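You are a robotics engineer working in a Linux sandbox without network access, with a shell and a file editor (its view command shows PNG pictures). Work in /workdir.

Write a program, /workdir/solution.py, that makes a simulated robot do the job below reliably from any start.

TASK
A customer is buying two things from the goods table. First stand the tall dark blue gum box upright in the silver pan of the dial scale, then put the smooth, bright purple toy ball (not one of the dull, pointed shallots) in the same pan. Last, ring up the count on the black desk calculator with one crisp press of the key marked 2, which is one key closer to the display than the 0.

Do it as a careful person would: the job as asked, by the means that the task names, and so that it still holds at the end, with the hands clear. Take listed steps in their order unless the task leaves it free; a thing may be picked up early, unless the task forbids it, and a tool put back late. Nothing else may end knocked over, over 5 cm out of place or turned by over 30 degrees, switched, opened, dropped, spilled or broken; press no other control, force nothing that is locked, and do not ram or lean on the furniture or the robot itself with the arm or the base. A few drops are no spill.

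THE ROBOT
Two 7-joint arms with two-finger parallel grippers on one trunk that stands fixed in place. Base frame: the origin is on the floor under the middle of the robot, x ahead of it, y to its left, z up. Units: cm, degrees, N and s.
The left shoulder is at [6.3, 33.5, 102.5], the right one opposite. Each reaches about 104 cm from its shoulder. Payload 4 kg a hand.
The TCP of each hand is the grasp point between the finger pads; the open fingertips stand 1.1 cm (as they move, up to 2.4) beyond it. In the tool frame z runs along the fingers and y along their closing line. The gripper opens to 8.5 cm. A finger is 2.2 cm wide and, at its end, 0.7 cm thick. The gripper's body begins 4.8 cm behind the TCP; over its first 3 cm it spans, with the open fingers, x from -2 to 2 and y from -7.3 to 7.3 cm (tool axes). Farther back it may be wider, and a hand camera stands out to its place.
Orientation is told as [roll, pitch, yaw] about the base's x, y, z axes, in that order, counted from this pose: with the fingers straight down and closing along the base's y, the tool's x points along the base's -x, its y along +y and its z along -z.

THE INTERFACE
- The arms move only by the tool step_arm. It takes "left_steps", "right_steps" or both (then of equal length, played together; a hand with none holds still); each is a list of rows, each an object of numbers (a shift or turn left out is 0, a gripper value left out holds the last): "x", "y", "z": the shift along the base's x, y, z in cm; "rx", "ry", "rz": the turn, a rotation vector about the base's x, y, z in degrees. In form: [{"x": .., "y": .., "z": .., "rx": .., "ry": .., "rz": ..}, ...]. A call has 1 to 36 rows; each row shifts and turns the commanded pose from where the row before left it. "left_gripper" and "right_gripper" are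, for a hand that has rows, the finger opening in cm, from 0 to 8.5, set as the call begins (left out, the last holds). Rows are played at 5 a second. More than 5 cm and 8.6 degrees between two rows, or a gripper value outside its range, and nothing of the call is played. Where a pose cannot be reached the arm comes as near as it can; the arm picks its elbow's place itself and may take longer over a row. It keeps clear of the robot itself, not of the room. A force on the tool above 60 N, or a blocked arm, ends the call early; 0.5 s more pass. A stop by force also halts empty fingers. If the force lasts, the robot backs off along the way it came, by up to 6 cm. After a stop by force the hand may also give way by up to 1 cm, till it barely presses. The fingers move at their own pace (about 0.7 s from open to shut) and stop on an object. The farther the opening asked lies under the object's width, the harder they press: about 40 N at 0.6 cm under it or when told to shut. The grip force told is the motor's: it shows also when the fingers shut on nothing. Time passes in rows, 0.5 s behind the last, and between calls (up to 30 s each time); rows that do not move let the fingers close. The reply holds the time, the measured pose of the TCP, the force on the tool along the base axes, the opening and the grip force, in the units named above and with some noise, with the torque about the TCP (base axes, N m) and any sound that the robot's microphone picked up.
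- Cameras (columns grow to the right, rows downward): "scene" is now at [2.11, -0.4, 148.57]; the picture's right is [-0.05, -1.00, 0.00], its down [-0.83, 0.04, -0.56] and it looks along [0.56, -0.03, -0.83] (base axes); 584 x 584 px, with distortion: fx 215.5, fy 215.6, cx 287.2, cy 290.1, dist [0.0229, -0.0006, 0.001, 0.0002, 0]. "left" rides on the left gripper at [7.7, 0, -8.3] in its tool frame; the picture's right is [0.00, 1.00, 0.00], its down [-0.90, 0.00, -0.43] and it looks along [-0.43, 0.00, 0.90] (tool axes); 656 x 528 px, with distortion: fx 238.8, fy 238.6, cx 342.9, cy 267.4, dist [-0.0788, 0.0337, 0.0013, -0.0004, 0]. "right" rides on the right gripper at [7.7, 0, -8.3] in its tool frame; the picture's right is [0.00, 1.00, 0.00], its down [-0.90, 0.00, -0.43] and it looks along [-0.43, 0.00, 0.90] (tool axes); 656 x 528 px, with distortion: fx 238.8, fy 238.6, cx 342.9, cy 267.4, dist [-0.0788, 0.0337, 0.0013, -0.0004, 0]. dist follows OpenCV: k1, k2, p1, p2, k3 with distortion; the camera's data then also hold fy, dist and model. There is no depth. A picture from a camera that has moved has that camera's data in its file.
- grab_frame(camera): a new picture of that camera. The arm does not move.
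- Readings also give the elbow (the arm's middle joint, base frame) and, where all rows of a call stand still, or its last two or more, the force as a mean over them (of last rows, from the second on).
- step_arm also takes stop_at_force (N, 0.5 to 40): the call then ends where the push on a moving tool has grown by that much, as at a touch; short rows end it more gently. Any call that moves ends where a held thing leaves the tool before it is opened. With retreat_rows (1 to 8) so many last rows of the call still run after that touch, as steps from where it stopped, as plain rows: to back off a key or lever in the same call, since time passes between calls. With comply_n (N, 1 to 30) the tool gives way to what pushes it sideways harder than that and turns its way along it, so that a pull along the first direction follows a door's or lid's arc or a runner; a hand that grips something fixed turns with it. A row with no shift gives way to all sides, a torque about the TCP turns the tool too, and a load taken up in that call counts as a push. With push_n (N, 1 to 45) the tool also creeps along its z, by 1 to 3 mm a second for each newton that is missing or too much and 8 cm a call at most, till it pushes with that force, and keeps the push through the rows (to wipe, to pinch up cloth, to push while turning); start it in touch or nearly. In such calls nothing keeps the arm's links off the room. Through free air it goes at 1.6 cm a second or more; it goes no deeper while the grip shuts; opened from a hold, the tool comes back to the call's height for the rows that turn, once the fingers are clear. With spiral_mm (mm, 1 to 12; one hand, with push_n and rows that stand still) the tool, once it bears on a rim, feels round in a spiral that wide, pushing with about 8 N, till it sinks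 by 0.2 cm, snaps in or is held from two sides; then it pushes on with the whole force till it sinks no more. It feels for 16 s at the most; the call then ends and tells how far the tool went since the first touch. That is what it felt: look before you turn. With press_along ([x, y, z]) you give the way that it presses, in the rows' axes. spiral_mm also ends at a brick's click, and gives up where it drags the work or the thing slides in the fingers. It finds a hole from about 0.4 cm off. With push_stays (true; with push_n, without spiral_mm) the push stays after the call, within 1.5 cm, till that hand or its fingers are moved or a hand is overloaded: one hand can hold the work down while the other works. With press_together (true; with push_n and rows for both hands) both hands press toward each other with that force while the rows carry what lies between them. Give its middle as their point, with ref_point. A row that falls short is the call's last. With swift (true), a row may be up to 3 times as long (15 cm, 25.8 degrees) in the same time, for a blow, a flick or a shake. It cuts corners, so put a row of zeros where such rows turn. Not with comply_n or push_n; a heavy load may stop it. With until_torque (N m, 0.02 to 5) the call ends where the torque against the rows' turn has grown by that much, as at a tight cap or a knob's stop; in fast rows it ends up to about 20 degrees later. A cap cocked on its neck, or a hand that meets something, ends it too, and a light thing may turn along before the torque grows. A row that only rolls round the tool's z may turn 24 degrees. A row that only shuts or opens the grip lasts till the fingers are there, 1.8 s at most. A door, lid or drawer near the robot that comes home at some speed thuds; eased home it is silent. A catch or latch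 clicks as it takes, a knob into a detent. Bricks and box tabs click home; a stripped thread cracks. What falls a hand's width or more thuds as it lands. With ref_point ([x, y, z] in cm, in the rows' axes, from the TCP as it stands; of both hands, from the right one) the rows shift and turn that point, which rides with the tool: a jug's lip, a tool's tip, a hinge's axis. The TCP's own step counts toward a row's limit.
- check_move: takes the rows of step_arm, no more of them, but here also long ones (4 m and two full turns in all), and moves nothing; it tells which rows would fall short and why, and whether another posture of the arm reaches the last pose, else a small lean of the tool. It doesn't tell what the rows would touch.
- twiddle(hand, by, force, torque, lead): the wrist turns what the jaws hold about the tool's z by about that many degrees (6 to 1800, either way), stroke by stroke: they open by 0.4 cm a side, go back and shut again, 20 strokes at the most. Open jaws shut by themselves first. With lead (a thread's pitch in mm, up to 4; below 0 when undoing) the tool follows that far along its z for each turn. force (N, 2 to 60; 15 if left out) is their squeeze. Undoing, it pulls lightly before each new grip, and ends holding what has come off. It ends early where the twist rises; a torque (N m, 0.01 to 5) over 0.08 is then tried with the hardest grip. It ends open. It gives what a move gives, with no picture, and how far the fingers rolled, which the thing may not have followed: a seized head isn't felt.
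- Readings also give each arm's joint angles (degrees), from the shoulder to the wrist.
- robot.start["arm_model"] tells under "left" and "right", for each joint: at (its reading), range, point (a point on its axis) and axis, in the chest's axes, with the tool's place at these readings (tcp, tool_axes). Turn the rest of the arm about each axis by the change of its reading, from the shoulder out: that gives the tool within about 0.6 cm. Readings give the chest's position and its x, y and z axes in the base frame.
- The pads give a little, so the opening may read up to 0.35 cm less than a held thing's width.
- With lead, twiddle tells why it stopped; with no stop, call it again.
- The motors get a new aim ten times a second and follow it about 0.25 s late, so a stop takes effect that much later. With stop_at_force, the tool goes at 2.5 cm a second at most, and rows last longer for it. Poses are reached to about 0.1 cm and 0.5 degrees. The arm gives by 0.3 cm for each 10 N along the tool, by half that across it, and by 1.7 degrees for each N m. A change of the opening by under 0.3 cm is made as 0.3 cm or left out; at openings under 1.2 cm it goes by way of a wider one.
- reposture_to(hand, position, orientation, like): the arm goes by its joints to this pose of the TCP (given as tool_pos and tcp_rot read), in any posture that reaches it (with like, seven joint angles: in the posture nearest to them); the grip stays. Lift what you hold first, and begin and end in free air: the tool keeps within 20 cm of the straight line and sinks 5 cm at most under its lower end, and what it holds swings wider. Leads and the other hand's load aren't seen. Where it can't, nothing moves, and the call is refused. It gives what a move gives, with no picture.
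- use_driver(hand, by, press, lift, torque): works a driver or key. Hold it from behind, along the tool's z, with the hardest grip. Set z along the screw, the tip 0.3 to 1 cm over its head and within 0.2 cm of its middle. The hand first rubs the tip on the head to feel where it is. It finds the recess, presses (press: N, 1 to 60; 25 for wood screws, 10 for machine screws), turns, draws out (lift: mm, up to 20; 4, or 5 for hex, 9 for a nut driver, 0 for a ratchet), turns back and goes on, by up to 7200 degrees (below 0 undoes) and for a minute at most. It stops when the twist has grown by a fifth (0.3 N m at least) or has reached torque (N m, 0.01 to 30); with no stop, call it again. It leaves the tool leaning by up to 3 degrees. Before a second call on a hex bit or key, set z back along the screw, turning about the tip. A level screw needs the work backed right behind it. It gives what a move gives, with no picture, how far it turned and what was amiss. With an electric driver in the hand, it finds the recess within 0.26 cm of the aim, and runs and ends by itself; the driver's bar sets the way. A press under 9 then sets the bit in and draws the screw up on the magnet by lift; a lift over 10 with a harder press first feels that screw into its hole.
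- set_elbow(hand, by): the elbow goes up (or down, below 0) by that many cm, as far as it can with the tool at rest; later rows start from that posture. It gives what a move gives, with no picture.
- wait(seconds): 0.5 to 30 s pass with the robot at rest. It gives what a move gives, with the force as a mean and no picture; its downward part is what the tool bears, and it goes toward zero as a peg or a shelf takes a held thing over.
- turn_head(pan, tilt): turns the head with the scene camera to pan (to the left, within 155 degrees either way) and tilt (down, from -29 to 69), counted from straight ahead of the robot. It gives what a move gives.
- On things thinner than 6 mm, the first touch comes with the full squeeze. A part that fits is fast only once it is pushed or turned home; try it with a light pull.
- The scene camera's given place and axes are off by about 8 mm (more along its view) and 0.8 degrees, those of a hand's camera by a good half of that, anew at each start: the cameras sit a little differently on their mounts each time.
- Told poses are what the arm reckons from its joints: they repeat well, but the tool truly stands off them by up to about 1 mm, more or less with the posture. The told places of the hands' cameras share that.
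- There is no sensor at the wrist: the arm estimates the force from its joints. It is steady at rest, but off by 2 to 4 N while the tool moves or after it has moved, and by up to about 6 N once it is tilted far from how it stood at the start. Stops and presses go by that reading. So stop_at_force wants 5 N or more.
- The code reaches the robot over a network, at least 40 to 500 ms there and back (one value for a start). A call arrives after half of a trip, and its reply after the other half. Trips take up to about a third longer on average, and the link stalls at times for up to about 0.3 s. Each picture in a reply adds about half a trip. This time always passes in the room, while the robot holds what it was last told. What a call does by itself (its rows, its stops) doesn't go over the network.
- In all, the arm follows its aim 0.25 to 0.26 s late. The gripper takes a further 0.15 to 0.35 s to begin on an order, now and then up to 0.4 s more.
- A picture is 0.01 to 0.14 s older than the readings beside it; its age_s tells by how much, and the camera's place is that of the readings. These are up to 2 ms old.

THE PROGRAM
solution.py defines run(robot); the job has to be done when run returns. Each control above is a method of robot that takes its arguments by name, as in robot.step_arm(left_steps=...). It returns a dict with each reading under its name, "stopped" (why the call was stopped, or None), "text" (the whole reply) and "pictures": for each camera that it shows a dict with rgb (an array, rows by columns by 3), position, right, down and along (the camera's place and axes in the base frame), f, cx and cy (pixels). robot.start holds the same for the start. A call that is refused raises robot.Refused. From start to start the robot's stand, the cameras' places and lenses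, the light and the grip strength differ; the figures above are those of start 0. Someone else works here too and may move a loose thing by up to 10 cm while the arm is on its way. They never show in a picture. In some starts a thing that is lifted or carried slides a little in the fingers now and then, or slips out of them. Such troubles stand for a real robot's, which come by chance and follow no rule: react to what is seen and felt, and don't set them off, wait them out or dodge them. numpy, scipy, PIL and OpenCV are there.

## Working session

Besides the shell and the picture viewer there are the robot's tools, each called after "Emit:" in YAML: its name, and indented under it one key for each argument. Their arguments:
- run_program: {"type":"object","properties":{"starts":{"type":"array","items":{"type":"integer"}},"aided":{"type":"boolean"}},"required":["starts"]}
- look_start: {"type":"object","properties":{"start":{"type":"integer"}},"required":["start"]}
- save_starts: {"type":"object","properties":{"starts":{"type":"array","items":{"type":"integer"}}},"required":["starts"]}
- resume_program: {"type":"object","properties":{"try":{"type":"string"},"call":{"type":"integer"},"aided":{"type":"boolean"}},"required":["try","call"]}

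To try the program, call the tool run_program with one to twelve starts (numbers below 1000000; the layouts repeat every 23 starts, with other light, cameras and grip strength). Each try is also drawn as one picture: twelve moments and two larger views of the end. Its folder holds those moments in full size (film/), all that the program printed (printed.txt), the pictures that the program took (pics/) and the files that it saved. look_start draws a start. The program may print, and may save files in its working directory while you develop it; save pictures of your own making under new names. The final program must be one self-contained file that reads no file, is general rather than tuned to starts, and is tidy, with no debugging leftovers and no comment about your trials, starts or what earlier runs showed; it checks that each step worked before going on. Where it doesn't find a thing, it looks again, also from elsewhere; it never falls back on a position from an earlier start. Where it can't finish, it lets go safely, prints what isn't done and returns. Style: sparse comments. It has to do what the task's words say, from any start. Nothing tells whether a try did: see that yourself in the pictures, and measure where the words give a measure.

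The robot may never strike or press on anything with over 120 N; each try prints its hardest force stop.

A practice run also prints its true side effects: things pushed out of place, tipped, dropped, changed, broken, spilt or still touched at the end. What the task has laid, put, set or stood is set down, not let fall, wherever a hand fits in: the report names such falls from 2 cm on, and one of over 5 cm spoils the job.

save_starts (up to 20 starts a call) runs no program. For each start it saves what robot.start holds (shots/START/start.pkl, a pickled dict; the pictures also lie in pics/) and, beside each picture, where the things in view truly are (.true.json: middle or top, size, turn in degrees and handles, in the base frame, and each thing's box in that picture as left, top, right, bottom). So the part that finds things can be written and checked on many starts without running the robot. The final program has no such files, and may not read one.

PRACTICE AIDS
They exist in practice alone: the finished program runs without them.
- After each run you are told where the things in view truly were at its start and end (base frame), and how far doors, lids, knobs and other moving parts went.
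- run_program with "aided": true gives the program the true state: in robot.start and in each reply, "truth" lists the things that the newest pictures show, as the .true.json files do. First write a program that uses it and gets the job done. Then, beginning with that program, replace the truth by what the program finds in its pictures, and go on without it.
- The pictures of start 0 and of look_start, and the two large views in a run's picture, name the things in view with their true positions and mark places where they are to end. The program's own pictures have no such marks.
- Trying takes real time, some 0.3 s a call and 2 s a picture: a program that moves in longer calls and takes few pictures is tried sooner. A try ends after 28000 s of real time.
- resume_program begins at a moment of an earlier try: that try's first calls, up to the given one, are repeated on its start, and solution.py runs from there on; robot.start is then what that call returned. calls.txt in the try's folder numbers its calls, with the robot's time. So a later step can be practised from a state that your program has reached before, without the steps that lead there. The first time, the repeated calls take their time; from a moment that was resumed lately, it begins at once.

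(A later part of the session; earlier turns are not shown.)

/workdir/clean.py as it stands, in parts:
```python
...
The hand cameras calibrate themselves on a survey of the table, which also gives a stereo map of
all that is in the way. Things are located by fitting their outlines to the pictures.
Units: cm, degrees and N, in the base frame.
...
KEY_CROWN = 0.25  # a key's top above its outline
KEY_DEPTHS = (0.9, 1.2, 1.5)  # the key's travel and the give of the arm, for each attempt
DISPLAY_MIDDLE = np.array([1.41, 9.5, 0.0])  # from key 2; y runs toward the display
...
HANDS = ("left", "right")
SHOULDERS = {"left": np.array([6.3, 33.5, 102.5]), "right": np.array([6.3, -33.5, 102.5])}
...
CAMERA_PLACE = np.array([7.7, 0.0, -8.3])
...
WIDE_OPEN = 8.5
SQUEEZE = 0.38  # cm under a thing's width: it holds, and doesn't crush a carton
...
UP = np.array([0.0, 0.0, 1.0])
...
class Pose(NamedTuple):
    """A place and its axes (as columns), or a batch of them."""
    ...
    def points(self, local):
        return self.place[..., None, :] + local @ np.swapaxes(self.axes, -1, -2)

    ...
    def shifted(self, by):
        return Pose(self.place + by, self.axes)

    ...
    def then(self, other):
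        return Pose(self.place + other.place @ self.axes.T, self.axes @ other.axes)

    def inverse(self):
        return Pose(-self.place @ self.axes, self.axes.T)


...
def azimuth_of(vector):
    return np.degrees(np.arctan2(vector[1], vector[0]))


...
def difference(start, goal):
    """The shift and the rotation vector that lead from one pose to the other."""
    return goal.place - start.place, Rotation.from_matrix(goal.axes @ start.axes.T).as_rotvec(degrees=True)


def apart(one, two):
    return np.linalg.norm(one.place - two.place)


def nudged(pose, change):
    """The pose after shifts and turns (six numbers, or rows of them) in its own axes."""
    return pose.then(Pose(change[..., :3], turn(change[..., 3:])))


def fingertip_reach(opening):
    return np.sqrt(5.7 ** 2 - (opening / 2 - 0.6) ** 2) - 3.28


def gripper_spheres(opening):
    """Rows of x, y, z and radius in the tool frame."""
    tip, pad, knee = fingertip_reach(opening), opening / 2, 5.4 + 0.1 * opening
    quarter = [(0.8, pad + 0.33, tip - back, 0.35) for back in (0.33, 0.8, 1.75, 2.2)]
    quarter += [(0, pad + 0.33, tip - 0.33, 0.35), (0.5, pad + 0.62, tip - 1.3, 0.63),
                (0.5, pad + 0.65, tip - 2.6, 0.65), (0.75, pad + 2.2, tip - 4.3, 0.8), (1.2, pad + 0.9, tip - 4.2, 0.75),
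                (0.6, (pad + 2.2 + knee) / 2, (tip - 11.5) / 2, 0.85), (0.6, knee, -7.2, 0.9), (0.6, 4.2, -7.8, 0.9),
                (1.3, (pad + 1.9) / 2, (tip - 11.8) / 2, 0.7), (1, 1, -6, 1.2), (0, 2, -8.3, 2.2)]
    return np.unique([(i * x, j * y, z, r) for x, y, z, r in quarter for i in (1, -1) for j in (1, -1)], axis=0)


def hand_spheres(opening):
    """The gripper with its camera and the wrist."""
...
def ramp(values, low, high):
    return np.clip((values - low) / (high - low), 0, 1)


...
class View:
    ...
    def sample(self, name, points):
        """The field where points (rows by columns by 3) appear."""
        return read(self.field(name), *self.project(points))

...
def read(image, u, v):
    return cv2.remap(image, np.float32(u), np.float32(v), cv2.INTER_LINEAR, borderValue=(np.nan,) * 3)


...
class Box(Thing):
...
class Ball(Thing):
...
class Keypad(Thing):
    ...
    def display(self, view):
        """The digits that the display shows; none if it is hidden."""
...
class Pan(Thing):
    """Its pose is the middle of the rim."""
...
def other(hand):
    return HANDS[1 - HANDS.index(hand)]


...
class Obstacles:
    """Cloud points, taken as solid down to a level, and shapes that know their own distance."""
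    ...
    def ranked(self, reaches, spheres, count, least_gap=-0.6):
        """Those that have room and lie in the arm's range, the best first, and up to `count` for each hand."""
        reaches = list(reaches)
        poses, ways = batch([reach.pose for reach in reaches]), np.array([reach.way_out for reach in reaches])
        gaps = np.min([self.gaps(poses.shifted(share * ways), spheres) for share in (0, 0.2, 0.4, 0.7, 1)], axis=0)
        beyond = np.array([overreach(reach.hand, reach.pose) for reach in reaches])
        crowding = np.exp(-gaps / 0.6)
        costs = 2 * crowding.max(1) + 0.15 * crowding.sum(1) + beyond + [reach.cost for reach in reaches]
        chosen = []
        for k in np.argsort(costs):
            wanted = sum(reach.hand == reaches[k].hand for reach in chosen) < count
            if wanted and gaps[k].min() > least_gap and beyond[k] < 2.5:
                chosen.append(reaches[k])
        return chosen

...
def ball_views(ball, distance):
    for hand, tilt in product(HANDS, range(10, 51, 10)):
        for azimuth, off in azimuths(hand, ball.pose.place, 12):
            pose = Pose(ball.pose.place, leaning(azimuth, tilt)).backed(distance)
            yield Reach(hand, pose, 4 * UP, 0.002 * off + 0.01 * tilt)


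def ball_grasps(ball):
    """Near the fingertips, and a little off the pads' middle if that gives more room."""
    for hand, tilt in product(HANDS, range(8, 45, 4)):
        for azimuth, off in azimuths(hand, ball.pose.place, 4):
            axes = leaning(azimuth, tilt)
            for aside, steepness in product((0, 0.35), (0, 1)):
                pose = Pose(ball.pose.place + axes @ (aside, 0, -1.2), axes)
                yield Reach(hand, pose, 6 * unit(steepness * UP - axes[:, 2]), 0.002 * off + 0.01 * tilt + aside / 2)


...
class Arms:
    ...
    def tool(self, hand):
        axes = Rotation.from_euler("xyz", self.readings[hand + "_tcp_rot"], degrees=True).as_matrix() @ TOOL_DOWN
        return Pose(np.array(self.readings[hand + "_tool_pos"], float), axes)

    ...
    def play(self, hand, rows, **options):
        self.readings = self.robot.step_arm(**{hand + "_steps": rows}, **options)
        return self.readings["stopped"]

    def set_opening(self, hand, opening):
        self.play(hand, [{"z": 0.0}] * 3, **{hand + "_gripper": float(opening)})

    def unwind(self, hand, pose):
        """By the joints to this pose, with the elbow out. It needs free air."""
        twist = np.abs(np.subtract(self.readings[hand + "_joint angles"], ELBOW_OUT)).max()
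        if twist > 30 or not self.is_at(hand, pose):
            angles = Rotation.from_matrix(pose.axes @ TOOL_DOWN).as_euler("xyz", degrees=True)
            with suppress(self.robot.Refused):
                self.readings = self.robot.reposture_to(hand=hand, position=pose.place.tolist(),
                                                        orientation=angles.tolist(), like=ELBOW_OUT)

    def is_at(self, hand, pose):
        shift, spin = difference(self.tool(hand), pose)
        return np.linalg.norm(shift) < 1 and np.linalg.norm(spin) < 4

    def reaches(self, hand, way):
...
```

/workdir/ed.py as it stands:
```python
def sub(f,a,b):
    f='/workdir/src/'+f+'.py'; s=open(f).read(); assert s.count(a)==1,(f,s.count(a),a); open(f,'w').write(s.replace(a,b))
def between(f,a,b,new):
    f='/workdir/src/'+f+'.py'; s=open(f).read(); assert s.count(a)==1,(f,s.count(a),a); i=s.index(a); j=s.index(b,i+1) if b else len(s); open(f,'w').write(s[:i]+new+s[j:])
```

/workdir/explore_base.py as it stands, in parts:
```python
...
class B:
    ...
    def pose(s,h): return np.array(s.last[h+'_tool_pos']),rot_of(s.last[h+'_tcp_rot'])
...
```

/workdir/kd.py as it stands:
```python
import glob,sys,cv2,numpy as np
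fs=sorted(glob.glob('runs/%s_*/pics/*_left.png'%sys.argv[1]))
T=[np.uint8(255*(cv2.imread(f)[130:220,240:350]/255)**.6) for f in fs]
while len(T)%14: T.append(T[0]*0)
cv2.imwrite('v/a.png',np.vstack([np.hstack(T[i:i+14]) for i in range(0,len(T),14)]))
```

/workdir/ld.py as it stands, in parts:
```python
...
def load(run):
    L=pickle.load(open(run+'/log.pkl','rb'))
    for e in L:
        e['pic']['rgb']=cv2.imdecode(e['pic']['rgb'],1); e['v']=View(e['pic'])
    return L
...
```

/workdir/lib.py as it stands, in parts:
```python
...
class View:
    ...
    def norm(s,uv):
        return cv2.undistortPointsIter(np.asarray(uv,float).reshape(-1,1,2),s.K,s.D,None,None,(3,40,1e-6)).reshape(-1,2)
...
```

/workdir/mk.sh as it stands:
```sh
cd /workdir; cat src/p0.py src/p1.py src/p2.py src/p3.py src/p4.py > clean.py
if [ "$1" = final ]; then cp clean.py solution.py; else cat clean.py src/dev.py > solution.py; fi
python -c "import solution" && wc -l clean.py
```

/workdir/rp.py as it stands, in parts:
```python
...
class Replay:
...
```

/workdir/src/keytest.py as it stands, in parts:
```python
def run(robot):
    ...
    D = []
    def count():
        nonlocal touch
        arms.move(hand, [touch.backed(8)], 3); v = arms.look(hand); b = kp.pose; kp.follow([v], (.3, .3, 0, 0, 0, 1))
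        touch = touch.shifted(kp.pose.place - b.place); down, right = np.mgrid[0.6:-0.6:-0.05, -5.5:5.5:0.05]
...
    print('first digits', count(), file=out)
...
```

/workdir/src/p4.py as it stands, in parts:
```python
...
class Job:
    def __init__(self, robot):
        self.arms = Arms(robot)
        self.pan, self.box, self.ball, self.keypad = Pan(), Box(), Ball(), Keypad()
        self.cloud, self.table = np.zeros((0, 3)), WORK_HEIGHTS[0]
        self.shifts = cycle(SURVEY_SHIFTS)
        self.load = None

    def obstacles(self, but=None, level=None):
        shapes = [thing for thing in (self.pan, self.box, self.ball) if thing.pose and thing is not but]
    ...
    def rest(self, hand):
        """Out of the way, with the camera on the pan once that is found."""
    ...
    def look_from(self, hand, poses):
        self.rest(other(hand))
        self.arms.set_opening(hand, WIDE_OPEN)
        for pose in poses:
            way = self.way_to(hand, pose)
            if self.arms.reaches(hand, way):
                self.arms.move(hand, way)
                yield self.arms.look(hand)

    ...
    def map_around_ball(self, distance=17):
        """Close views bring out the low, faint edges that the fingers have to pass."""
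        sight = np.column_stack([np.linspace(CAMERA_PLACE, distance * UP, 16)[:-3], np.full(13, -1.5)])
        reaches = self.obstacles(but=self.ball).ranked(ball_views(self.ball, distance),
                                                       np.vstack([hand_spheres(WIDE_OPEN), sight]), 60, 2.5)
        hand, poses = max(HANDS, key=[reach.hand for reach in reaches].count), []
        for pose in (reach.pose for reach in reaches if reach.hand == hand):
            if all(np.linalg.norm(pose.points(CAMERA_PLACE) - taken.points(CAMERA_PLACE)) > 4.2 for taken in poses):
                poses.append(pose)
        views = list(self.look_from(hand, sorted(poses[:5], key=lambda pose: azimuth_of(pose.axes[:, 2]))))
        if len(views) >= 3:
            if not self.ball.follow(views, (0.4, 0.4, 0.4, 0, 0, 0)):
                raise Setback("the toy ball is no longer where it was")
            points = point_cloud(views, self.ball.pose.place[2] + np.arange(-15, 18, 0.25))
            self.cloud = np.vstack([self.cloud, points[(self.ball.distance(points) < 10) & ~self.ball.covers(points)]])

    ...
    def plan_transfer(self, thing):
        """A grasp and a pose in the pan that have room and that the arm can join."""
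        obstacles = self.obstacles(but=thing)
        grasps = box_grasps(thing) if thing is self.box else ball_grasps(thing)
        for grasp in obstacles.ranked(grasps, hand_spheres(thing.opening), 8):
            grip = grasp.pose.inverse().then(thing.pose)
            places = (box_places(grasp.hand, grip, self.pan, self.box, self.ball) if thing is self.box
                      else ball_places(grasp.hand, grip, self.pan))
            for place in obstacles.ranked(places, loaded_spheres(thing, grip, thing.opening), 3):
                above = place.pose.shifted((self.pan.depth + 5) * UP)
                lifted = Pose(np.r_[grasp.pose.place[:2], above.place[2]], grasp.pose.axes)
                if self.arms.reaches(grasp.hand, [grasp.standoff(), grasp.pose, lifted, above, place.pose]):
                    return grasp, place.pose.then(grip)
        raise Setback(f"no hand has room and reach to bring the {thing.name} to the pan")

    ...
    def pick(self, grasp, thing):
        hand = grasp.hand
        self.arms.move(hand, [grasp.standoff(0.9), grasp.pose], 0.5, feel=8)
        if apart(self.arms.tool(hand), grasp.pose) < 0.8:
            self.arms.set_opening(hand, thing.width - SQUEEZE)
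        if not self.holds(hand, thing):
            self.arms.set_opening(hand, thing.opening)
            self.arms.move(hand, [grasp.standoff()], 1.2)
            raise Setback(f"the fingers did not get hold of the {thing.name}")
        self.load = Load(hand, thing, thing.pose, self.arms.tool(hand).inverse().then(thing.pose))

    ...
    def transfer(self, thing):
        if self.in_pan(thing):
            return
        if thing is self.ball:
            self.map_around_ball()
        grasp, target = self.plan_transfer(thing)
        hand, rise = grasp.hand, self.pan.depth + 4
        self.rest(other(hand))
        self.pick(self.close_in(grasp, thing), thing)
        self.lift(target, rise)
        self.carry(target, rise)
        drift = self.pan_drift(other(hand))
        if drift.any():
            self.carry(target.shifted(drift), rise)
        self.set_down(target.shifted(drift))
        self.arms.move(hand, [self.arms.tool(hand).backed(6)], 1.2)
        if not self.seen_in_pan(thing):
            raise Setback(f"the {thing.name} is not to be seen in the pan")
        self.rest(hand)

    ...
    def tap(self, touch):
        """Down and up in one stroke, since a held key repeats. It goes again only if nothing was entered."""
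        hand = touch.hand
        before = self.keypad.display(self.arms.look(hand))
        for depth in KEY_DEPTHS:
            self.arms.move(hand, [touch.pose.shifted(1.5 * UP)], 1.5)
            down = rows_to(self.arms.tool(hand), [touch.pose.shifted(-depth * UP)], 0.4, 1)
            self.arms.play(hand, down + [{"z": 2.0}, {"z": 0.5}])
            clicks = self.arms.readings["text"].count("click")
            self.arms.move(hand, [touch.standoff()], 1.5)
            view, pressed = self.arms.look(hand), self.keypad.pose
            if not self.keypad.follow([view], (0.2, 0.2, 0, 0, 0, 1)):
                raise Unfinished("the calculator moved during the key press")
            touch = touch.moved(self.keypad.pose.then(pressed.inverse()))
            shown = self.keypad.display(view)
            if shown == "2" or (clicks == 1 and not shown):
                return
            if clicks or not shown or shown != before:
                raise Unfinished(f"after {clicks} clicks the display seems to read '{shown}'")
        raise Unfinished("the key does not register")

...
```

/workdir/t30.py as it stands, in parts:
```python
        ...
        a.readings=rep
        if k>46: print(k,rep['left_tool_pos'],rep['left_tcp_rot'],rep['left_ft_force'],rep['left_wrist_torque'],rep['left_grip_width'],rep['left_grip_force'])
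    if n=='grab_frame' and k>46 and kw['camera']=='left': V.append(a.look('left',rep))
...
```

Emit:
resume_program:
  try: "032_start305"
  call: 115

```text
start 305: the program ran to its end; ended at 512 s after 189 calls; force stops 0; side effects: calculator clear was pressed out of turn; picture: runs/034_start305/film.png
truly, at the start (base frame, cm): mint gum box middle [83.7, 3.9, 69.7], turned -125.0 degrees; scale pan middle [76.6, -14.9, 89.7], turned -127.0 degrees; toy ball middle [60.6, -12.3, 63.2], turned -129.0 degrees; calculator two key middle [84.2, 24.8, 63.4], slid to -0.0 (shut 0.0, open 0.2); price card middle [76.6, -14.9, 87.4], its own corners [[75.8, -9.7, 87.3], [72.2, -17.9, 87.3], [77.4, -20.1, 87.3], [81.0, -11.9, 87.3]], 100% lying open
truly, at the end (base frame, cm): mint gum box middle [77.0, -14.4, 95.6], turned -124.0 degrees; scale pan middle [76.6, -14.9, 89.6], turned -127.0 degrees; toy ball middle [73.7, -19.6, 89.0], turned -107.0 degrees; calculator two key middle [86.4, 25.2, 63.4], slid to -0.0 (shut 0.0, open 0.2); calculator clear key middle [82.4, 24.8, 63.4], slid to -0.0 (shut 0.0, open 0.2); calculator one key middle [84.3, 27.0, 63.4], slid to -0.0 (shut 0.0, open 0.2); calculator zero key middle [84.6, 23.0, 63.4], slid to -0.0 (shut 0.0, open 0.2); calculator four key middle [86.1, 29.2, 63.4], slid to -0.0 (shut 0.0, open 0.2); calculator equals key middle [86.7, 21.2, 63.4], slid to -0.0 (shut 0.0, open 0.2); calculator five key middle [88.3, 27.4, 63.4], slid to -0.0 (shut 0.0, open 0.2); calculator three key middle [88.6, 23.4, 63.4], slid to -0.0 (shut 0.0, open 0.2); calculator seven key middle [88.0, 31.5, 63.4], slid to -0.0 (shut 0.0, open 0.2); calculator six key middle [90.4, 25.6, 63.4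], slid to -0.0 (shut 0.0, open 0.2); calculator eight key middle [90.1, 29.7, 63.4], slid to -0.0 (shut 0.0, open 0.2); desk calculator middle [89.6, 26.8, 62.5], turned -40.0 degrees; calculator plus key middle [88.9, 19.4, 63.4], slid to -0.0 (shut 0.0, open 0.2)
truly, parts that move: calculator two key slides from 0 (shut) to 2 (open) mm: -0 at the start, -0 to -0 on the way, -0 at the end; calculator one key slides from 0 (shut) to 2 (open) mm: -0 at the start, -0 to -0 on the way, -0 at the end; calculator zero key slides from 0 (shut) to 2 (open) mm: -0 at the start, -0 to -0 on the way, -0 at the end; calculator five key slides from 0 (shut) to 2 (open) mm: -0 at the start, -0 to -0 on the way, -0 at the end; calculator three key slides from 0 (shut) to 2 (open) mm: -0 at the start, -0 to -0 on the way, -0 at the end; calculator clear key slides from 0 (shut) to 2 (open) mm: -0 at the start, -0 to -0 on the way, -0 at the end; calculator four key slides from 0 (shut) to 2 (open) mm: -0 at the start, -0 to -0 on the way, -0 at the end; calculator equals key slides from 0 (shut) to 2 (open) mm: -0 at the start, -0 to -0 on the way, -0 at the end
```

```bash
cd /workdir && cat runs/034*/out.txt; python kd.py 034
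```

```text
first clicks 1
first digits 2
1.5 0.9 6 0 (2.0, 0.5) -> clicks 1 1 1 1 1 digits 5 crept 0.29
1.5 0.9 6 0 (2.0, 0.5) -> clicks 1 1 1 1 1 digits 6 crept 0.51
1.5 0.9 6 0 (2.0, 0.5) -> clicks 1 1 1 1 1 digits 4 crept 0.29
1.5 0.9 6 0 (2.0, 0.5) -> clicks 1 1 1 1 1 digits 4 crept 0.32
1.5 1.1 7 0 (2.0, 0.5) -> clicks 1 1 1 1 1 digits 4 crept 0.13
1.5 1.1 7 0 (2.0, 0.5) -> clicks 1 1 1 1 1 digits 5 crept 0.16
1.5 1.1 7 0 (2.0, 0.5) -> clicks 1 1 1 1 1 digits 4 crept 0.29
1.5 0.6 6 0 (1.0, 1.0) -> clicks 1 1 1 1 1 digits 4 crept 0.10
1.5 0.6 6 0 (1.0, 1.0) -> clicks 1 1 1 1 1 digits 4 crept 0.02
1.5 0.6 6 0 (1.0, 1.0) -> clicks 1 1 1 1 0 digits 5 crept 0.02
1.5 0.6 6 0 (1.0, 1.0) -> clicks 1 1 1 1 1 digits 4 crept 0.03
0.6 0.5 2 3 (2.0,) -> clicks 1 digits 1 crept 0.04
0.6 0.5 2 4 (2.0,) -> clicks 1 digits 1 crept 0.03
0.6 0.5 2 5 (2.0,) -> clicks 1 digits 1 crept 0.17
0.6 0.5 2 6 (2.0,) -> clicks 1 digits 1 crept 0.05
0.6 0.5 2 9 (2.0,) -> clicks 1 digits 1 crept 0.01
```

View /workdir/v/a.png

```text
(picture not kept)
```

```bash
cd /workdir && python - <<'E'
s=open('src/keytest.py').read()
s=s.replace("s = kp.display(v); return 0 if s == '0' else len(s)","""down, right = np.mgrid[0.6:-0.6:-0.05, -5.5:5.5:0.05]
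        L = v.sample('light', kp.pose.points(DISPLAY_MIDDLE + np.stack([right, down, 0 * down], -1))); D.append(np.uint8(255 * ramp(L, np.nanmin(L), np.nanmax(L))))
        cv2.imwrite('disp.png', np.vstack(D)); return ''""").replace("    def count():","    D = []\n    def count():").replace("-0.42}","-0.4}")
open('src/keytest.py','w').write(s)
E
cat clean.py src/keytest.py > solution.py; cat >> solution.py <<'E'
FIRST=[{'z':-.35}]*6+[{'z':1.},{'z':1.}]
TESTS=[(1.5,d,6,0,(1.,1.),6) for d in (.35,.4,.4,.45,.45,.5,.5,.55,.55,.6,.6,.6,.65,.65,.7,.7,.7,.8,.8,.8,.9,.9)]
E
```

```text
(no output)
```

Emit:
resume_program:
  try: "032_start305"
  call: 115

```text
start 305: the program ran to its end; ended at 781 s after 357 calls; force stops 0; side effects: calculator six was pressed out of turn; calculator three was pressed out of turn; calculator clear was pressed out of turn; calculator zero was pressed out of turn; picture: runs/035_start305/film.png
truly, at the start (base frame, cm): mint gum box middle [83.7, 3.9, 69.7], turned -125.0 degrees; scale pan middle [76.6, -14.9, 89.7], turned -127.0 degrees; toy ball middle [60.6, -12.3, 63.2], turned -129.0 degrees; calculator two key middle [84.2, 24.8, 63.4], slid to -0.0 (shut 0.0, open 0.2); price card middle [76.6, -14.9, 87.4], its own corners [[75.8, -9.7, 87.3], [72.2, -17.9, 87.3], [77.4, -20.1, 87.3], [81.0, -11.9, 87.3]], 100% lying open
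truly, at the end (base frame, cm): mint gum box middle [77.0, -14.4, 95.6], turned -124.0 degrees; scale pan middle [76.6, -14.9, 89.6], turned -127.0 degrees; toy ball middle [73.7, -19.6, 89.0], turned -107.0 degrees; calculator two key middle [83.8, 25.5, 63.4], slid to -0.0 (shut 0.0, open 0.2); calculator zero key middle [81.7, 23.6, 63.4], slid to -0.0 (shut 0.0, open 0.2); calculator clear key middle [79.8, 25.6, 63.4], slid to -0.0 (shut 0.0, open 0.2); calculator one key middle [81.9, 27.6, 63.4], slid to -0.0 (shut 0.0, open 0.2); calculator equals key middle [83.6, 21.5, 63.4], slid to -0.0 (shut 0.0, open 0.2); calculator three key middle [85.7, 23.5, 63.4], slid to -0.0 (shut 0.0, open 0.2); calculator five key middle [85.9, 27.5, 63.4], slid to -0.0 (shut 0.0, open 0.2); calculator four key middle [84.0, 29.6, 63.4], slid to -0.0 (shut 0.0, open 0.2); calculator six key middle [87.8, 25.5, 63.4], slid to -0.0 (shut 0.0, open 0.2); calculator plus key middle [85.5, 19.5, 63.4], slid to -0.0 (shut 0.0, open 0.2); calculator minus key middle [87.6, 21.4, 63.4], slid to -0.0 (shut 0.0, open 0.2); desk calculator middle [87.1, 26.7, 62.5], turned -47.0 degrees; calculator eight key middle [88.0, 29.5, 63.4], slid to -0.0 (shut 0.0, open 0.2)
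truly, parts that move: calculator two key slides from 0 (shut) to 2 (open) mm: -0 at the start, -0 to -0 on the way, -0 at the end; calculator one key slides from 0 (shut) to 2 (open) mm: -0 at the start, -0 to -0 on the way, -0 at the end; calculator zero key slides from 0 (shut) to 2 (open) mm: -0 at the start, -0 to -0 on the way, -0 at the end; calculator five key slides from 0 (shut) to 2 (open) mm: -0 at the start, -0 to -0 on the way, -0 at the end; calculator three key slides from 0 (shut) to 2 (open) mm: -0 at the start, -0 to -0 on the way, -0 at the end; calculator clear key slides from 0 (shut) to 2 (open) mm: -0 at the start, -0 to -0 on the way, -0 at the end; calculator four key slides from 0 (shut) to 2 (open) mm: -0 at the start, -0 to -0 on the way, -0 at the end; calculator equals key slides from 0 (shut) to 2 (open) mm: -0 at the start, -0 to -0 on the way, -0 at the end
```

```bash
cd /workdir && sed 's/6 0 (1.0, 1.0)//' runs/035*/out.txt; cp runs/035*/disp.png v/a.png
```

```text
first clicks 1
first digits 
1.5 0.35  -> clicks 0 0 0 0 0 0 digits  crept 0.04
1.5 0.4  -> clicks 0 0 1 0 0 0 digits  crept 0.05
1.5 0.4  -> clicks 0 1 1 0 0 0 digits  crept 0.06
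1.5 0.45  -> clicks 0 0 1 0 1 0 digits  crept 0.04
1.5 0.45  -> clicks 0 0 1 0 0 1 digits  crept 0.03
1.5 0.5  -> clicks 0 1 1 1 1 1 digits  crept 0.01
1.5 0.5  -> clicks 1 0 0 1 1 1 digits  crept 0.05
1.5 0.55  -> clicks 1 1 1 1 1 1 digits  crept 0.03
1.5 0.55  -> clicks 1 1 1 1 1 1 digits  crept 0.09
1.5 0.6  -> clicks 1 1 1 1 1 1 digits  crept 0.19
1.5 0.6  -> clicks 1 1 1 1 1 1 digits  crept 0.14
1.5 0.6  -> clicks 1 1 1 1 1 1 digits  crept 0.08
1.5 0.65  -> clicks 1 1 1 1 1 1 digits  crept 0.21
1.5 0.65  -> clicks 1 1 1 1 1 1 digits  crept 0.13
1.5 0.7  -> clicks 1 1 1 1 1 1 digits  crept 0.07
1.5 0.7  -> clicks 1 1 1 1 1 1 digits  crept 0.22
1.5 0.7  -> clicks 1 1 1 1 1 1 digits  crept 0.12
1.5 0.8  -> clicks 1 1 1 1 1 1 digits  crept 0.46
1.5 0.8  -> clicks 1 1 1 1 1 1 digits  crept 0.37
1.5 0.8  -> clicks 1 1 1 1 2 1 digits  crept 0.00
1.5 0.9  -> clicks 1 1 1 1 1 2 digits  crept 0.00
1.5 0.9  -> clicks 1 2 1 1 1 1 digits  crept 2.44
```

View /workdir/v/a.png

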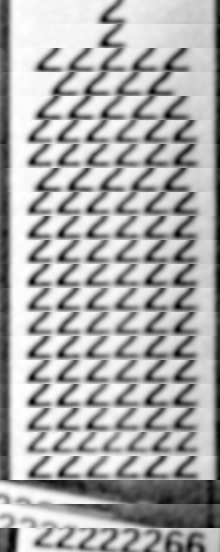

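```bash
cd /workdir && export OMP_NUM_THREADS=1 && python - <<'E'
import pickle,glob,numpy as np
from clean import *
Z={}
for d in sorted(glob.glob('runs/02[4567]_*')+glob.glob('runs/03[012]_*')):
    R=pickle.load(open(d+'/rec.pkl','rb'))
    for k,(n,kw,r) in enumerate(R):
        if n=='step_arm' and 'click' in r['text'] and 'left_steps' in kw:
            a=Arms(type('R',(),{'start':R[k-1][2]})); t=a.tool('left')
            Z[d[5:8]+d[-3:]]=t.points(np.array([-1.1,0,fingertip_reach(0)]))[0,2]+sum(x['z'] for x in kw['left_steps'] if x['z']<0)+.9
z=np.array(list(Z.values())); print(len(z),Z['032305'].round(2),np.sort(z-Z['032305']).round(2))
E
```

```text
50 63.69 [-0.27 -0.19 -0.17 -0.17 -0.15 -0.14 -0.14 -0.14 -0.13 -0.12 -0.12 -0.11
 -0.11 -0.11 -0.1  -0.1  -0.1  -0.09 -0.09 -0.09 -0.09 -0.09 -0.08 -0.07
 -0.07 -0.07 -0.07 -0.07 -0.06 -0.06 -0.05 -0.04 -0.04 -0.04 -0.04 -0.04
 -0.03 -0.02 -0.02 -0.02 -0.   -0.    0.    0.    0.    0.01  0.02  0.12
  0.13  0.13]
```

```bash
cd /workdir && python - <<'E'
from ed import *
sub('p0','KEY_DEPTHS = (0.9, 1.2, 1.5)','KEY_DEPTHS = (0.5, 0.66, 0.82, 1.0, 1.2)')
sub('p0','''                (0.5, pad + 0.65, tip - 2.6, 0.65), (0.75, pad + 2.2, tip - 4.3, 0.8), (1.2, pad + 0.9, tip - 4.2, 0.75),
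                (0.6, (pad + 2.2 + knee) / 2, (tip - 11.5) / 2, 0.85), (0.6, knee, -7.2, 0.9), (0.6, 4.2, -7.8, 0.9),
                (1.3, (pad + 1.9) / 2, (tip - 11.8) / 2, 0.7), (1, 1, -6, 1.2), (0, 2, -8.3, 2.2)]
''','''                (0.5, pad + 0.65, tip - 2.6, 0.65), (0.75, pad + 2.2, tip - 4.3, 0.8),
                (1.2, pad + 0.9, tip - 4.2, 0.75), (0.6, (pad + 2.2 + knee) / 2, (tip - 11.5) / 2, 0.85),
                (0.6, knee, -7.2, 0.9), (0.6, 4.2, -7.8, 0.9), (1.3, (pad + 1.9) / 2, (tip - 11.8) / 2, 0.7),
                (1, 1, -6, 1.2), (0, 2, -8.3, 2.2)]
''')
sub('p4','"""Down and up in one stroke, since a held key repeats. It goes again only if nothing was entered."""','"""One light stroke down and up. A deeper one follows only if nothing was entered."""')
sub('p4','''[touch.pose.shifted(-depth * UP)], 0.4, 1)
            self.arms.play(hand, down + [{"z": 2.0}, {"z": 0.5}])''','''[touch.pose.shifted(-depth * UP)], 0.38, 1)
            self.arms.play(hand, down + [{"z": 1.0}] * 2)''')
between('p4','''        hand, poses = max(HANDS''','        if len(views) >= 3:','''        for hand in sorted(HANDS, key=lambda side: np.linalg.norm(SHOULDERS[side] - self.ball.pose.place)):
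            poses = well_spaced(reach.pose for reach in reaches if reach.hand == hand)[:5]
            if len(poses) >= 3:
                break
        views = list(self.look_from(hand, sorted(poses, key=lambda pose: azimuth_of(pose.axes[:, 2]))))
''')
sub('p3','def ball_grasps(ball):','''def well_spaced(poses, baseline=4.2):
    chosen = []
    for pose in poses:
        if all(np.linalg.norm(pose.points(CAMERA_PLACE) - taken.points(CAMERA_PLACE)) > baseline for taken in chosen):
            chosen.append(pose)
    return chosen


def ball_grasps(ball):''')
sub('p4','''            grip = grasp.pose.inverse().then(thing.pose)
''','''            self.rest(other(grasp.hand))
            grip = grasp.pose.inverse().then(thing.pose)
''')
sub('p4','''        self.rest(other(hand))
        self.pick(''','''        self.pick(''')
sub('p4','"""A grasp and a pose in the pan that have room and that the arm can join."""','"""A grasp and a pose in the pan that have room, and that one arm can join with the other at rest."""')
E
sh mk.sh; awk 'length>120{print FILENAME": "FNR": "length}' src/p?.py; grep -n -m1 -A34 "^R 130" runs/032_start306/out.txt | cut -c1-110 | grep -v "^[0-9]*-F"
```

```text
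1231 clean.py
60:R 130 35 ('right', '[ 46.2 -20.5 79.6]', 'az 4 tilt 20', '[0. 0. 4.]', 'gap 3.26')
61-  m r 3 [ 48. -48. 109.] [-99  55 -87  98  -4  54  78] 8.53 0.0 t 145.8 
62-  m r 25 [ 44.8 -15.6 78.3] [-90 -95 -76 121 -87  74   0] 8.53 0.1 t 154.4 
63-  m r 3 [ 42.7 -14.3 76.7] [ -84  -70 -111  123  -68   22  -21] 8.53 0.1 t 158.9 
64-  m r 7 [ 46.3 -20.4 79.6] [-157  -31 -172  129  -26    0   13] 8.53 0.1 t 162.3 
65-  m r 9 [ 48.4 -27.6 78.2] [-163  -49 -131  120   97  -66  -27] 8.53 0.1 t 170.5 
66-  m r 2 [ 47.3 -29.9 76.6] [-173  -59 -128  122   91  -82  -11] 8.53 0.1 t 172.8 
68-R 2960 16 ('right', '[ 51.8 -20.3 64.5]', 'az 48 tilt 36', '[-1.2 -1.4 5.7]', 'gap -0.09')
69-R 1995 3 ('right', '[ 63.6 -28.5 90.3]', 'az 40 tilt 36', '[0. 0. 4.]', 'gap 0.00')
70-  m r 3 [ 47.3 -29.9 76.6] [-173  -59 -128  122   91  -82  -11] 4.32 0.1 t 187.4 
71-  m r 6 [ 50. -24.6 76.7] [-155  -57 -124  129   75  -75  -28] 4.32 0.1 t 189.7 
73-  m r 5 [ 50.6 -21.8 70.3] [-152  -67 -131  127   63  -74  -26] 4.32 0.1 t 192.8 
76-  m r 13 [ 51.8 -20.3 64.4] [-152  -75 -135  122   55  -75  -25] 4.32 0.2 t 196.8 
77-  m r 3 [ 51.8 -20.3 64.5] [-152  -75 -135  122   55  -75  -25] 3.35 18.3 t 198.5 
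78-  m r 5 [ 50. -23.1 70.8] [-155  -67 -130  128   65  -77  -24] 3.35 18.1 t 201.7 
79-  m r 17 [ 47.1 -29.8 94.9] [-149  -30 -104  123  108  -74  -50] 3.35 18.3 t 206.3 
80-  m r 12 [ 63.6 -28.5 98.9] [-150  -41 -108   96  101  -76  -79] 3.35 18.7 t 209.7 
83-  m r 14 [ 63.6 -28.5 92.2] [-152  -47 -113  101   94  -73  -71] 3.35 18.1 t 213.8 
84-  m r 2 [ 63.5 -28.6 91.5] [-152  -47 -113  101   93  -73  -70] 3.35 18.6 t 215.1 
85-  m r 28 [ 63.6 -28.6 90.2] [-153  -49 -114  102   91  -72  -68] 3.35 18.0 t 218.8 stopped in row 15 (right
86-  m r 3 [ 63.6 -28.5 90.2] [-153  -49 -114  102   91  -72  -68] 4.32 0.1 t 220.5 
87-  m r 5 [ 60.9 -30.9 95. ] [-152  -43 -109  103   98  -76  -69] 4.32 0.0 t 222.3 
89-  m r 8 [ 52.1 -42.1 105.2] [-175  -46  -93  104   97 -117  -46] 4.32 0.1 t 226.1  right hand out of reach,
90-S the right arm did not reach its pose
91-  m r 1 [ 52.1 -42.1 105.1] [-175  -46  -93  104   97 -117  -46] 4.32 0.0 t 227.3 
92-U right [-87  32 -48  98 -41  68 111] None
94-R 190 16 ('left', '[81.4 12.7 66.3]', 'az -15 tilt 36', '[-4.5 1.3 6.5]', 'gap 2.84')
```

```bash
cd /workdir && export OMP_NUM_THREADS=1 && cat > t32.py <<'E'
from rp import *
from clean import *
import glob
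run='runs/032_start309'
r=Replay(run); a=Arms(r); O=[]
for k,(n,kw,rep) in enumerate(r.rec[1:],1):
    if n in('step_arm','reposture_to'):
        if rep['stopped'] and rep['left_tool_pos'][2]<68:
            print(k,rep['left_tool_pos'],np.subtract(rep['left_ft_force'],a.readings['left_ft_force']).round(1),np.subtract(rep['left_wrist_torque'],a.readings['left_wrist_torque']).round(2),rep['stopped'][60:200])
            if not O: O.append(r.rec[k-1][2]['pictures']['left']['rgb']); print(k)
        a.readings=rep
O.append(cv2.resize(cv2.imread(run+'/film/03_'+glob.glob(run+'/film/03_*')[0].split('03_')[-1])[...,::-1],(656,528)))
cv2.imwrite('v/a.png',np.uint8(255*(np.hstack(O)[...,::-1]/255)**.6))
E
python t32.py; python - <<'E'
import glob,re,pickle,numpy as np
M=pickle.load(open('runs/025_start115/rec.pkl','rb'))[0][2]['arm_model']; R=np.array(M['right']['range']); print(R[:,1])
for run in ('025','026','027','030','031','032'):
  o=[]
  for d in sorted(glob.glob('runs/%s_*'%run)):
    Q=[np.array(m[1].split(),int) for l in open(d+'/out.txt') if (m:=re.match(r'  m r \d+ \[.*?\] \[(.*?)\] 3\.',l))]
    if Q: g=np.minimum(Q-R[:,0],R[:,1]-Q).min(0); o.append('%d:j%d%s'%(g.min(),g.argmin()+1,'f' if Q[0][1]<0 else ''))
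  print(run,*o)
E
```

```text
124 [51.43, -20.65, 66.43] [0.2 0.1 1.7] [ 0.11 -0.04  0.03]  by as much as was asked; the commanded pose now lies on the row's line, as far along as the tool got
124
219 [51.33, -20.92, 66.42] [-1.9  0.4  3. ] [-0.07 -0.09 -0.22]  by as much as was asked; the commanded pose now lies on the row's line, as far along as the tool got
311 [51.32, -20.51, 66.4] [ 1.9 -0.2  1.5] [ 0.12  0.42 -0.13]  by as much as was asked; the commanded pose now lies on the row's line, as far along as the tool got
385 [51.42, -20.57, 66.37] [-1.2  1.1  2.9] [ 0.06 -0.17 -0.2 ]  by as much as was asked; the commanded pose now lies on the row's line, as far along as the tool got
480 [51.38, -20.28, 66.41] [-0.1  0.8  2.6] [-0.25  0.08 -0.17]  by as much as was asked; the commanded pose now lies on the row's line, as far along as the tool got
[175. 126. 175. 145. 175. 117. 175.]
025 24:j4 36:j4 25:j4 25:j4 32:j4 18:j4 30:j4 27:j4 33:j4 42:j4 27:j4
026 38:j4 30:j4 40:j4 38:j4 36:j4
027 24:j4f 32:j4 23:j4f 28:j4 32:j4 36:j4 33:j4 29:j4
030 19:j1f 20:j5 20:j6 15:j4 17:j1f
031 21:j4 0:j7 22:j6f 40:j4 23:j7 19:j4
032 21:j1f 17:j7 17:j4f 22:j6f 17:j1f 21:j6f 31:j7
```

View /workdir/v/a.png

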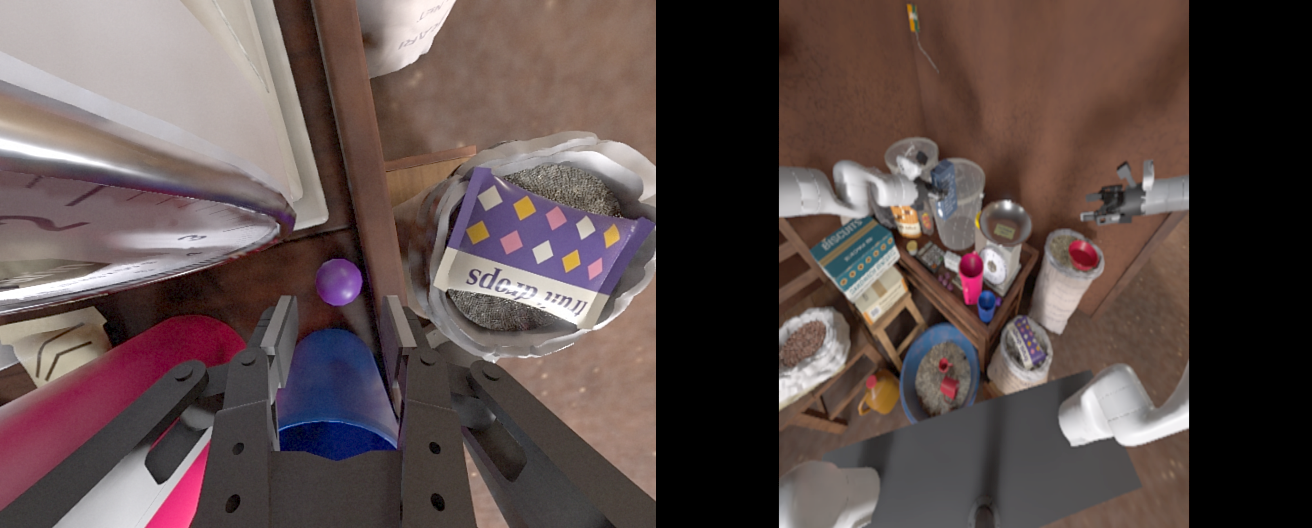

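```bash
cd /workdir && export OMP_NUM_THREADS=1 OPENBLAS_NUM_THREADS=1 && cat > t33.py <<'E'
import glob,pickle,sys
from clean import *
for d in sorted(glob.glob('runs/03[12]_*')):
    f=sorted(glob.glob(d+'/map*.pkl'),key=lambda s:(len(s),s))[0]
    n,cloud,table,P,r,dep=pickle.load(open(f,'rb'))
    pan,box,ball=Pan(),Box(),Ball(); pan.radius,pan.depth=r,dep
    for t,p in zip((pan,box,ball),P): t.pose=Pose(*p)
    O=Obstacles(cloud[:n],table+.7,[pan,box]); distance=17
    sight = np.column_stack([np.linspace(CAMERA_PLACE, distance * UP, 16)[:-3], np.full(13, -1.5)])
    R=[x for x in O.ranked(ball_views(ball,distance),np.vstack([hand_spheres(WIDE_OPEN), sight]),60,2.5) if x.hand=='right']
    e=azimuth_of(ball.pose.place-SHOULDERS['right']); off=lambda p:round(azimuth_of(p.axes[:,2])-e)
    sh=lambda ps:' '.join('%d/%d'%(off(p),round(np.degrees(np.arccos(-p.axes[2,2])))) for p in ps[:5])
    print(d[-3:],len(R),'|',sh(well_spaced(x.pose for x in R)),'|',sh(well_spaced(x.pose for x in R if off(x.pose)>-30)),'|',sh(well_spaced((x.pose for x in R if off(x.pose)>-30),3.5)))
E
python t33.py
```

```text
107 24 | 0/20 24/30 -24/30 36/40 60/40 | 0/20 24/30 -24/30 36/40 60/40 | 0/20 24/30 -24/30 60/30 36/40
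300 25 | 0/20 36/30 -36/30 36/40 -36/40 | 0/20 36/30 36/40 60/40 48/50 | 0/20 36/30 36/40 60/40 48/50
301 25 | 0/20 24/30 -24/30 36/40 -36/40 | 0/20 24/30 -24/30 36/40 60/40 | 0/20 24/30 -24/30 36/40 60/40
302 29 | 0/20 0/30 48/30 -48/30 36/40 | 0/20 0/30 48/30 36/40 -24/40 | 0/20 0/30 36/30 36/40 -24/40
303 26 | 0/20 24/30 -24/30 36/40 60/40 | 0/20 24/30 -24/30 36/40 60/40 | 0/20 24/30 -24/30 60/30 36/40
304 26 | 0/20 24/30 -24/30 36/40 60/40 | 0/20 24/30 -24/30 36/40 60/40 | 0/20 24/30 -24/30 60/30 36/40
300 23 | 0/20 36/30 -36/30 36/40 60/40 | 0/20 36/30 36/40 60/40 48/50 | 0/20 36/30 36/40 60/40 48/50
305 30 | 0/20 0/30 48/30 -48/30 24/40 | 0/20 0/30 48/30 24/40 -24/40 | 0/20 0/30 36/30 24/40 -24/40
306 17 | -12/20 48/30 -48/30 48/40 48/50 | -12/20 48/30 48/40 48/50 72/50 | -12/20 48/30 48/40 48/50 72/50
307 24 | 0/20 24/30 -24/30 36/40 -36/40 | 0/20 24/30 -24/30 36/40 60/40 | 0/20 24/30 -24/30 36/40 60/40
308 27 | 0/20 24/30 -24/30 36/40 -36/40 | 0/20 24/30 -24/30 36/40 60/40 | 0/20 24/30 -24/30 60/30 36/40
309 15 | -24/20 48/30 -48/30 48/40 -48/40 | -24/20 48/30 48/40 48/50 | -24/20 48/30 48/40 48/50
310 23 | 0/20 24/30 -24/30 36/40 60/40 | 0/20 24/30 -24/30 36/40 60/40 | 0/20 24/30 -24/30 36/40 60/40
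311 29 | 0/20 0/30 48/30 -48/30 36/40 | 0/20 0/30 48/30 36/40 60/40 | 0/20 0/30 36/30 36/40 60/40
```

```bash
cd /workdir && python - <<'E'
from ed import *
sub('p3','''    """Near the fingertips, and a little off the pads' middle if that gives more room."""
    for hand, tilt in product(HANDS, range(8, 45, 4)):
''','''    """Rather with the nearer hand; near the fingertips, and a little off the pads' middle if that gives more room."""
    for hand, tilt in product(HANDS, range(8, 45, 4)):
        cost = 0.08 * np.linalg.norm(ball.pose.place - SHOULDERS[hand]) + 0.01 * tilt
''')
sub('p3','0.002 * off + 0.01 * tilt + aside / 2)','cost + 0.002 * off + aside / 2)')
sub('p3','''        shift, spin = difference(self.tool(hand), pose)
        return np.linalg.norm(shift) < 1 and np.linalg.norm(spin) < 4
''','''        return alike(self.tool(hand), pose, 1, 4)
''')
sub('p0','def nudged(','''def alike(one, two, distance, angle):
    return apart(one, two) < distance and np.linalg.norm(difference(one, two)[1]) < angle


def nudged(''')
sub('p4','''        self.load = None

    def obstacles''','''        self.load, self.blocked_grasps = None, []

    def obstacles''')
sub('p4','''        for grasp in obstacles.ranked(grasps,''','''        grasps = [grasp for grasp in grasps if not any(alike(grasp.pose, pose, 1, 15) for pose in self.blocked_grasps)]
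        for grasp in obstacles.ranked(grasps,''')
sub('p4','''            self.arms.set_opening(hand, thing.width - SQUEEZE)
        if not''','''            self.arms.set_opening(hand, thing.width - SQUEEZE)
        else:
            self.blocked_grasps.append(grasp.pose)
        if not''')
sub('p3','''        reaches = list(reaches)
''','''        reaches = list(reaches)
        if not reaches:
            return []
''')
E
sh mk.sh; awk 'length>120{print FILENAME": "FNR": "length}' src/p?.py
```

```text
1240 clean.py
```

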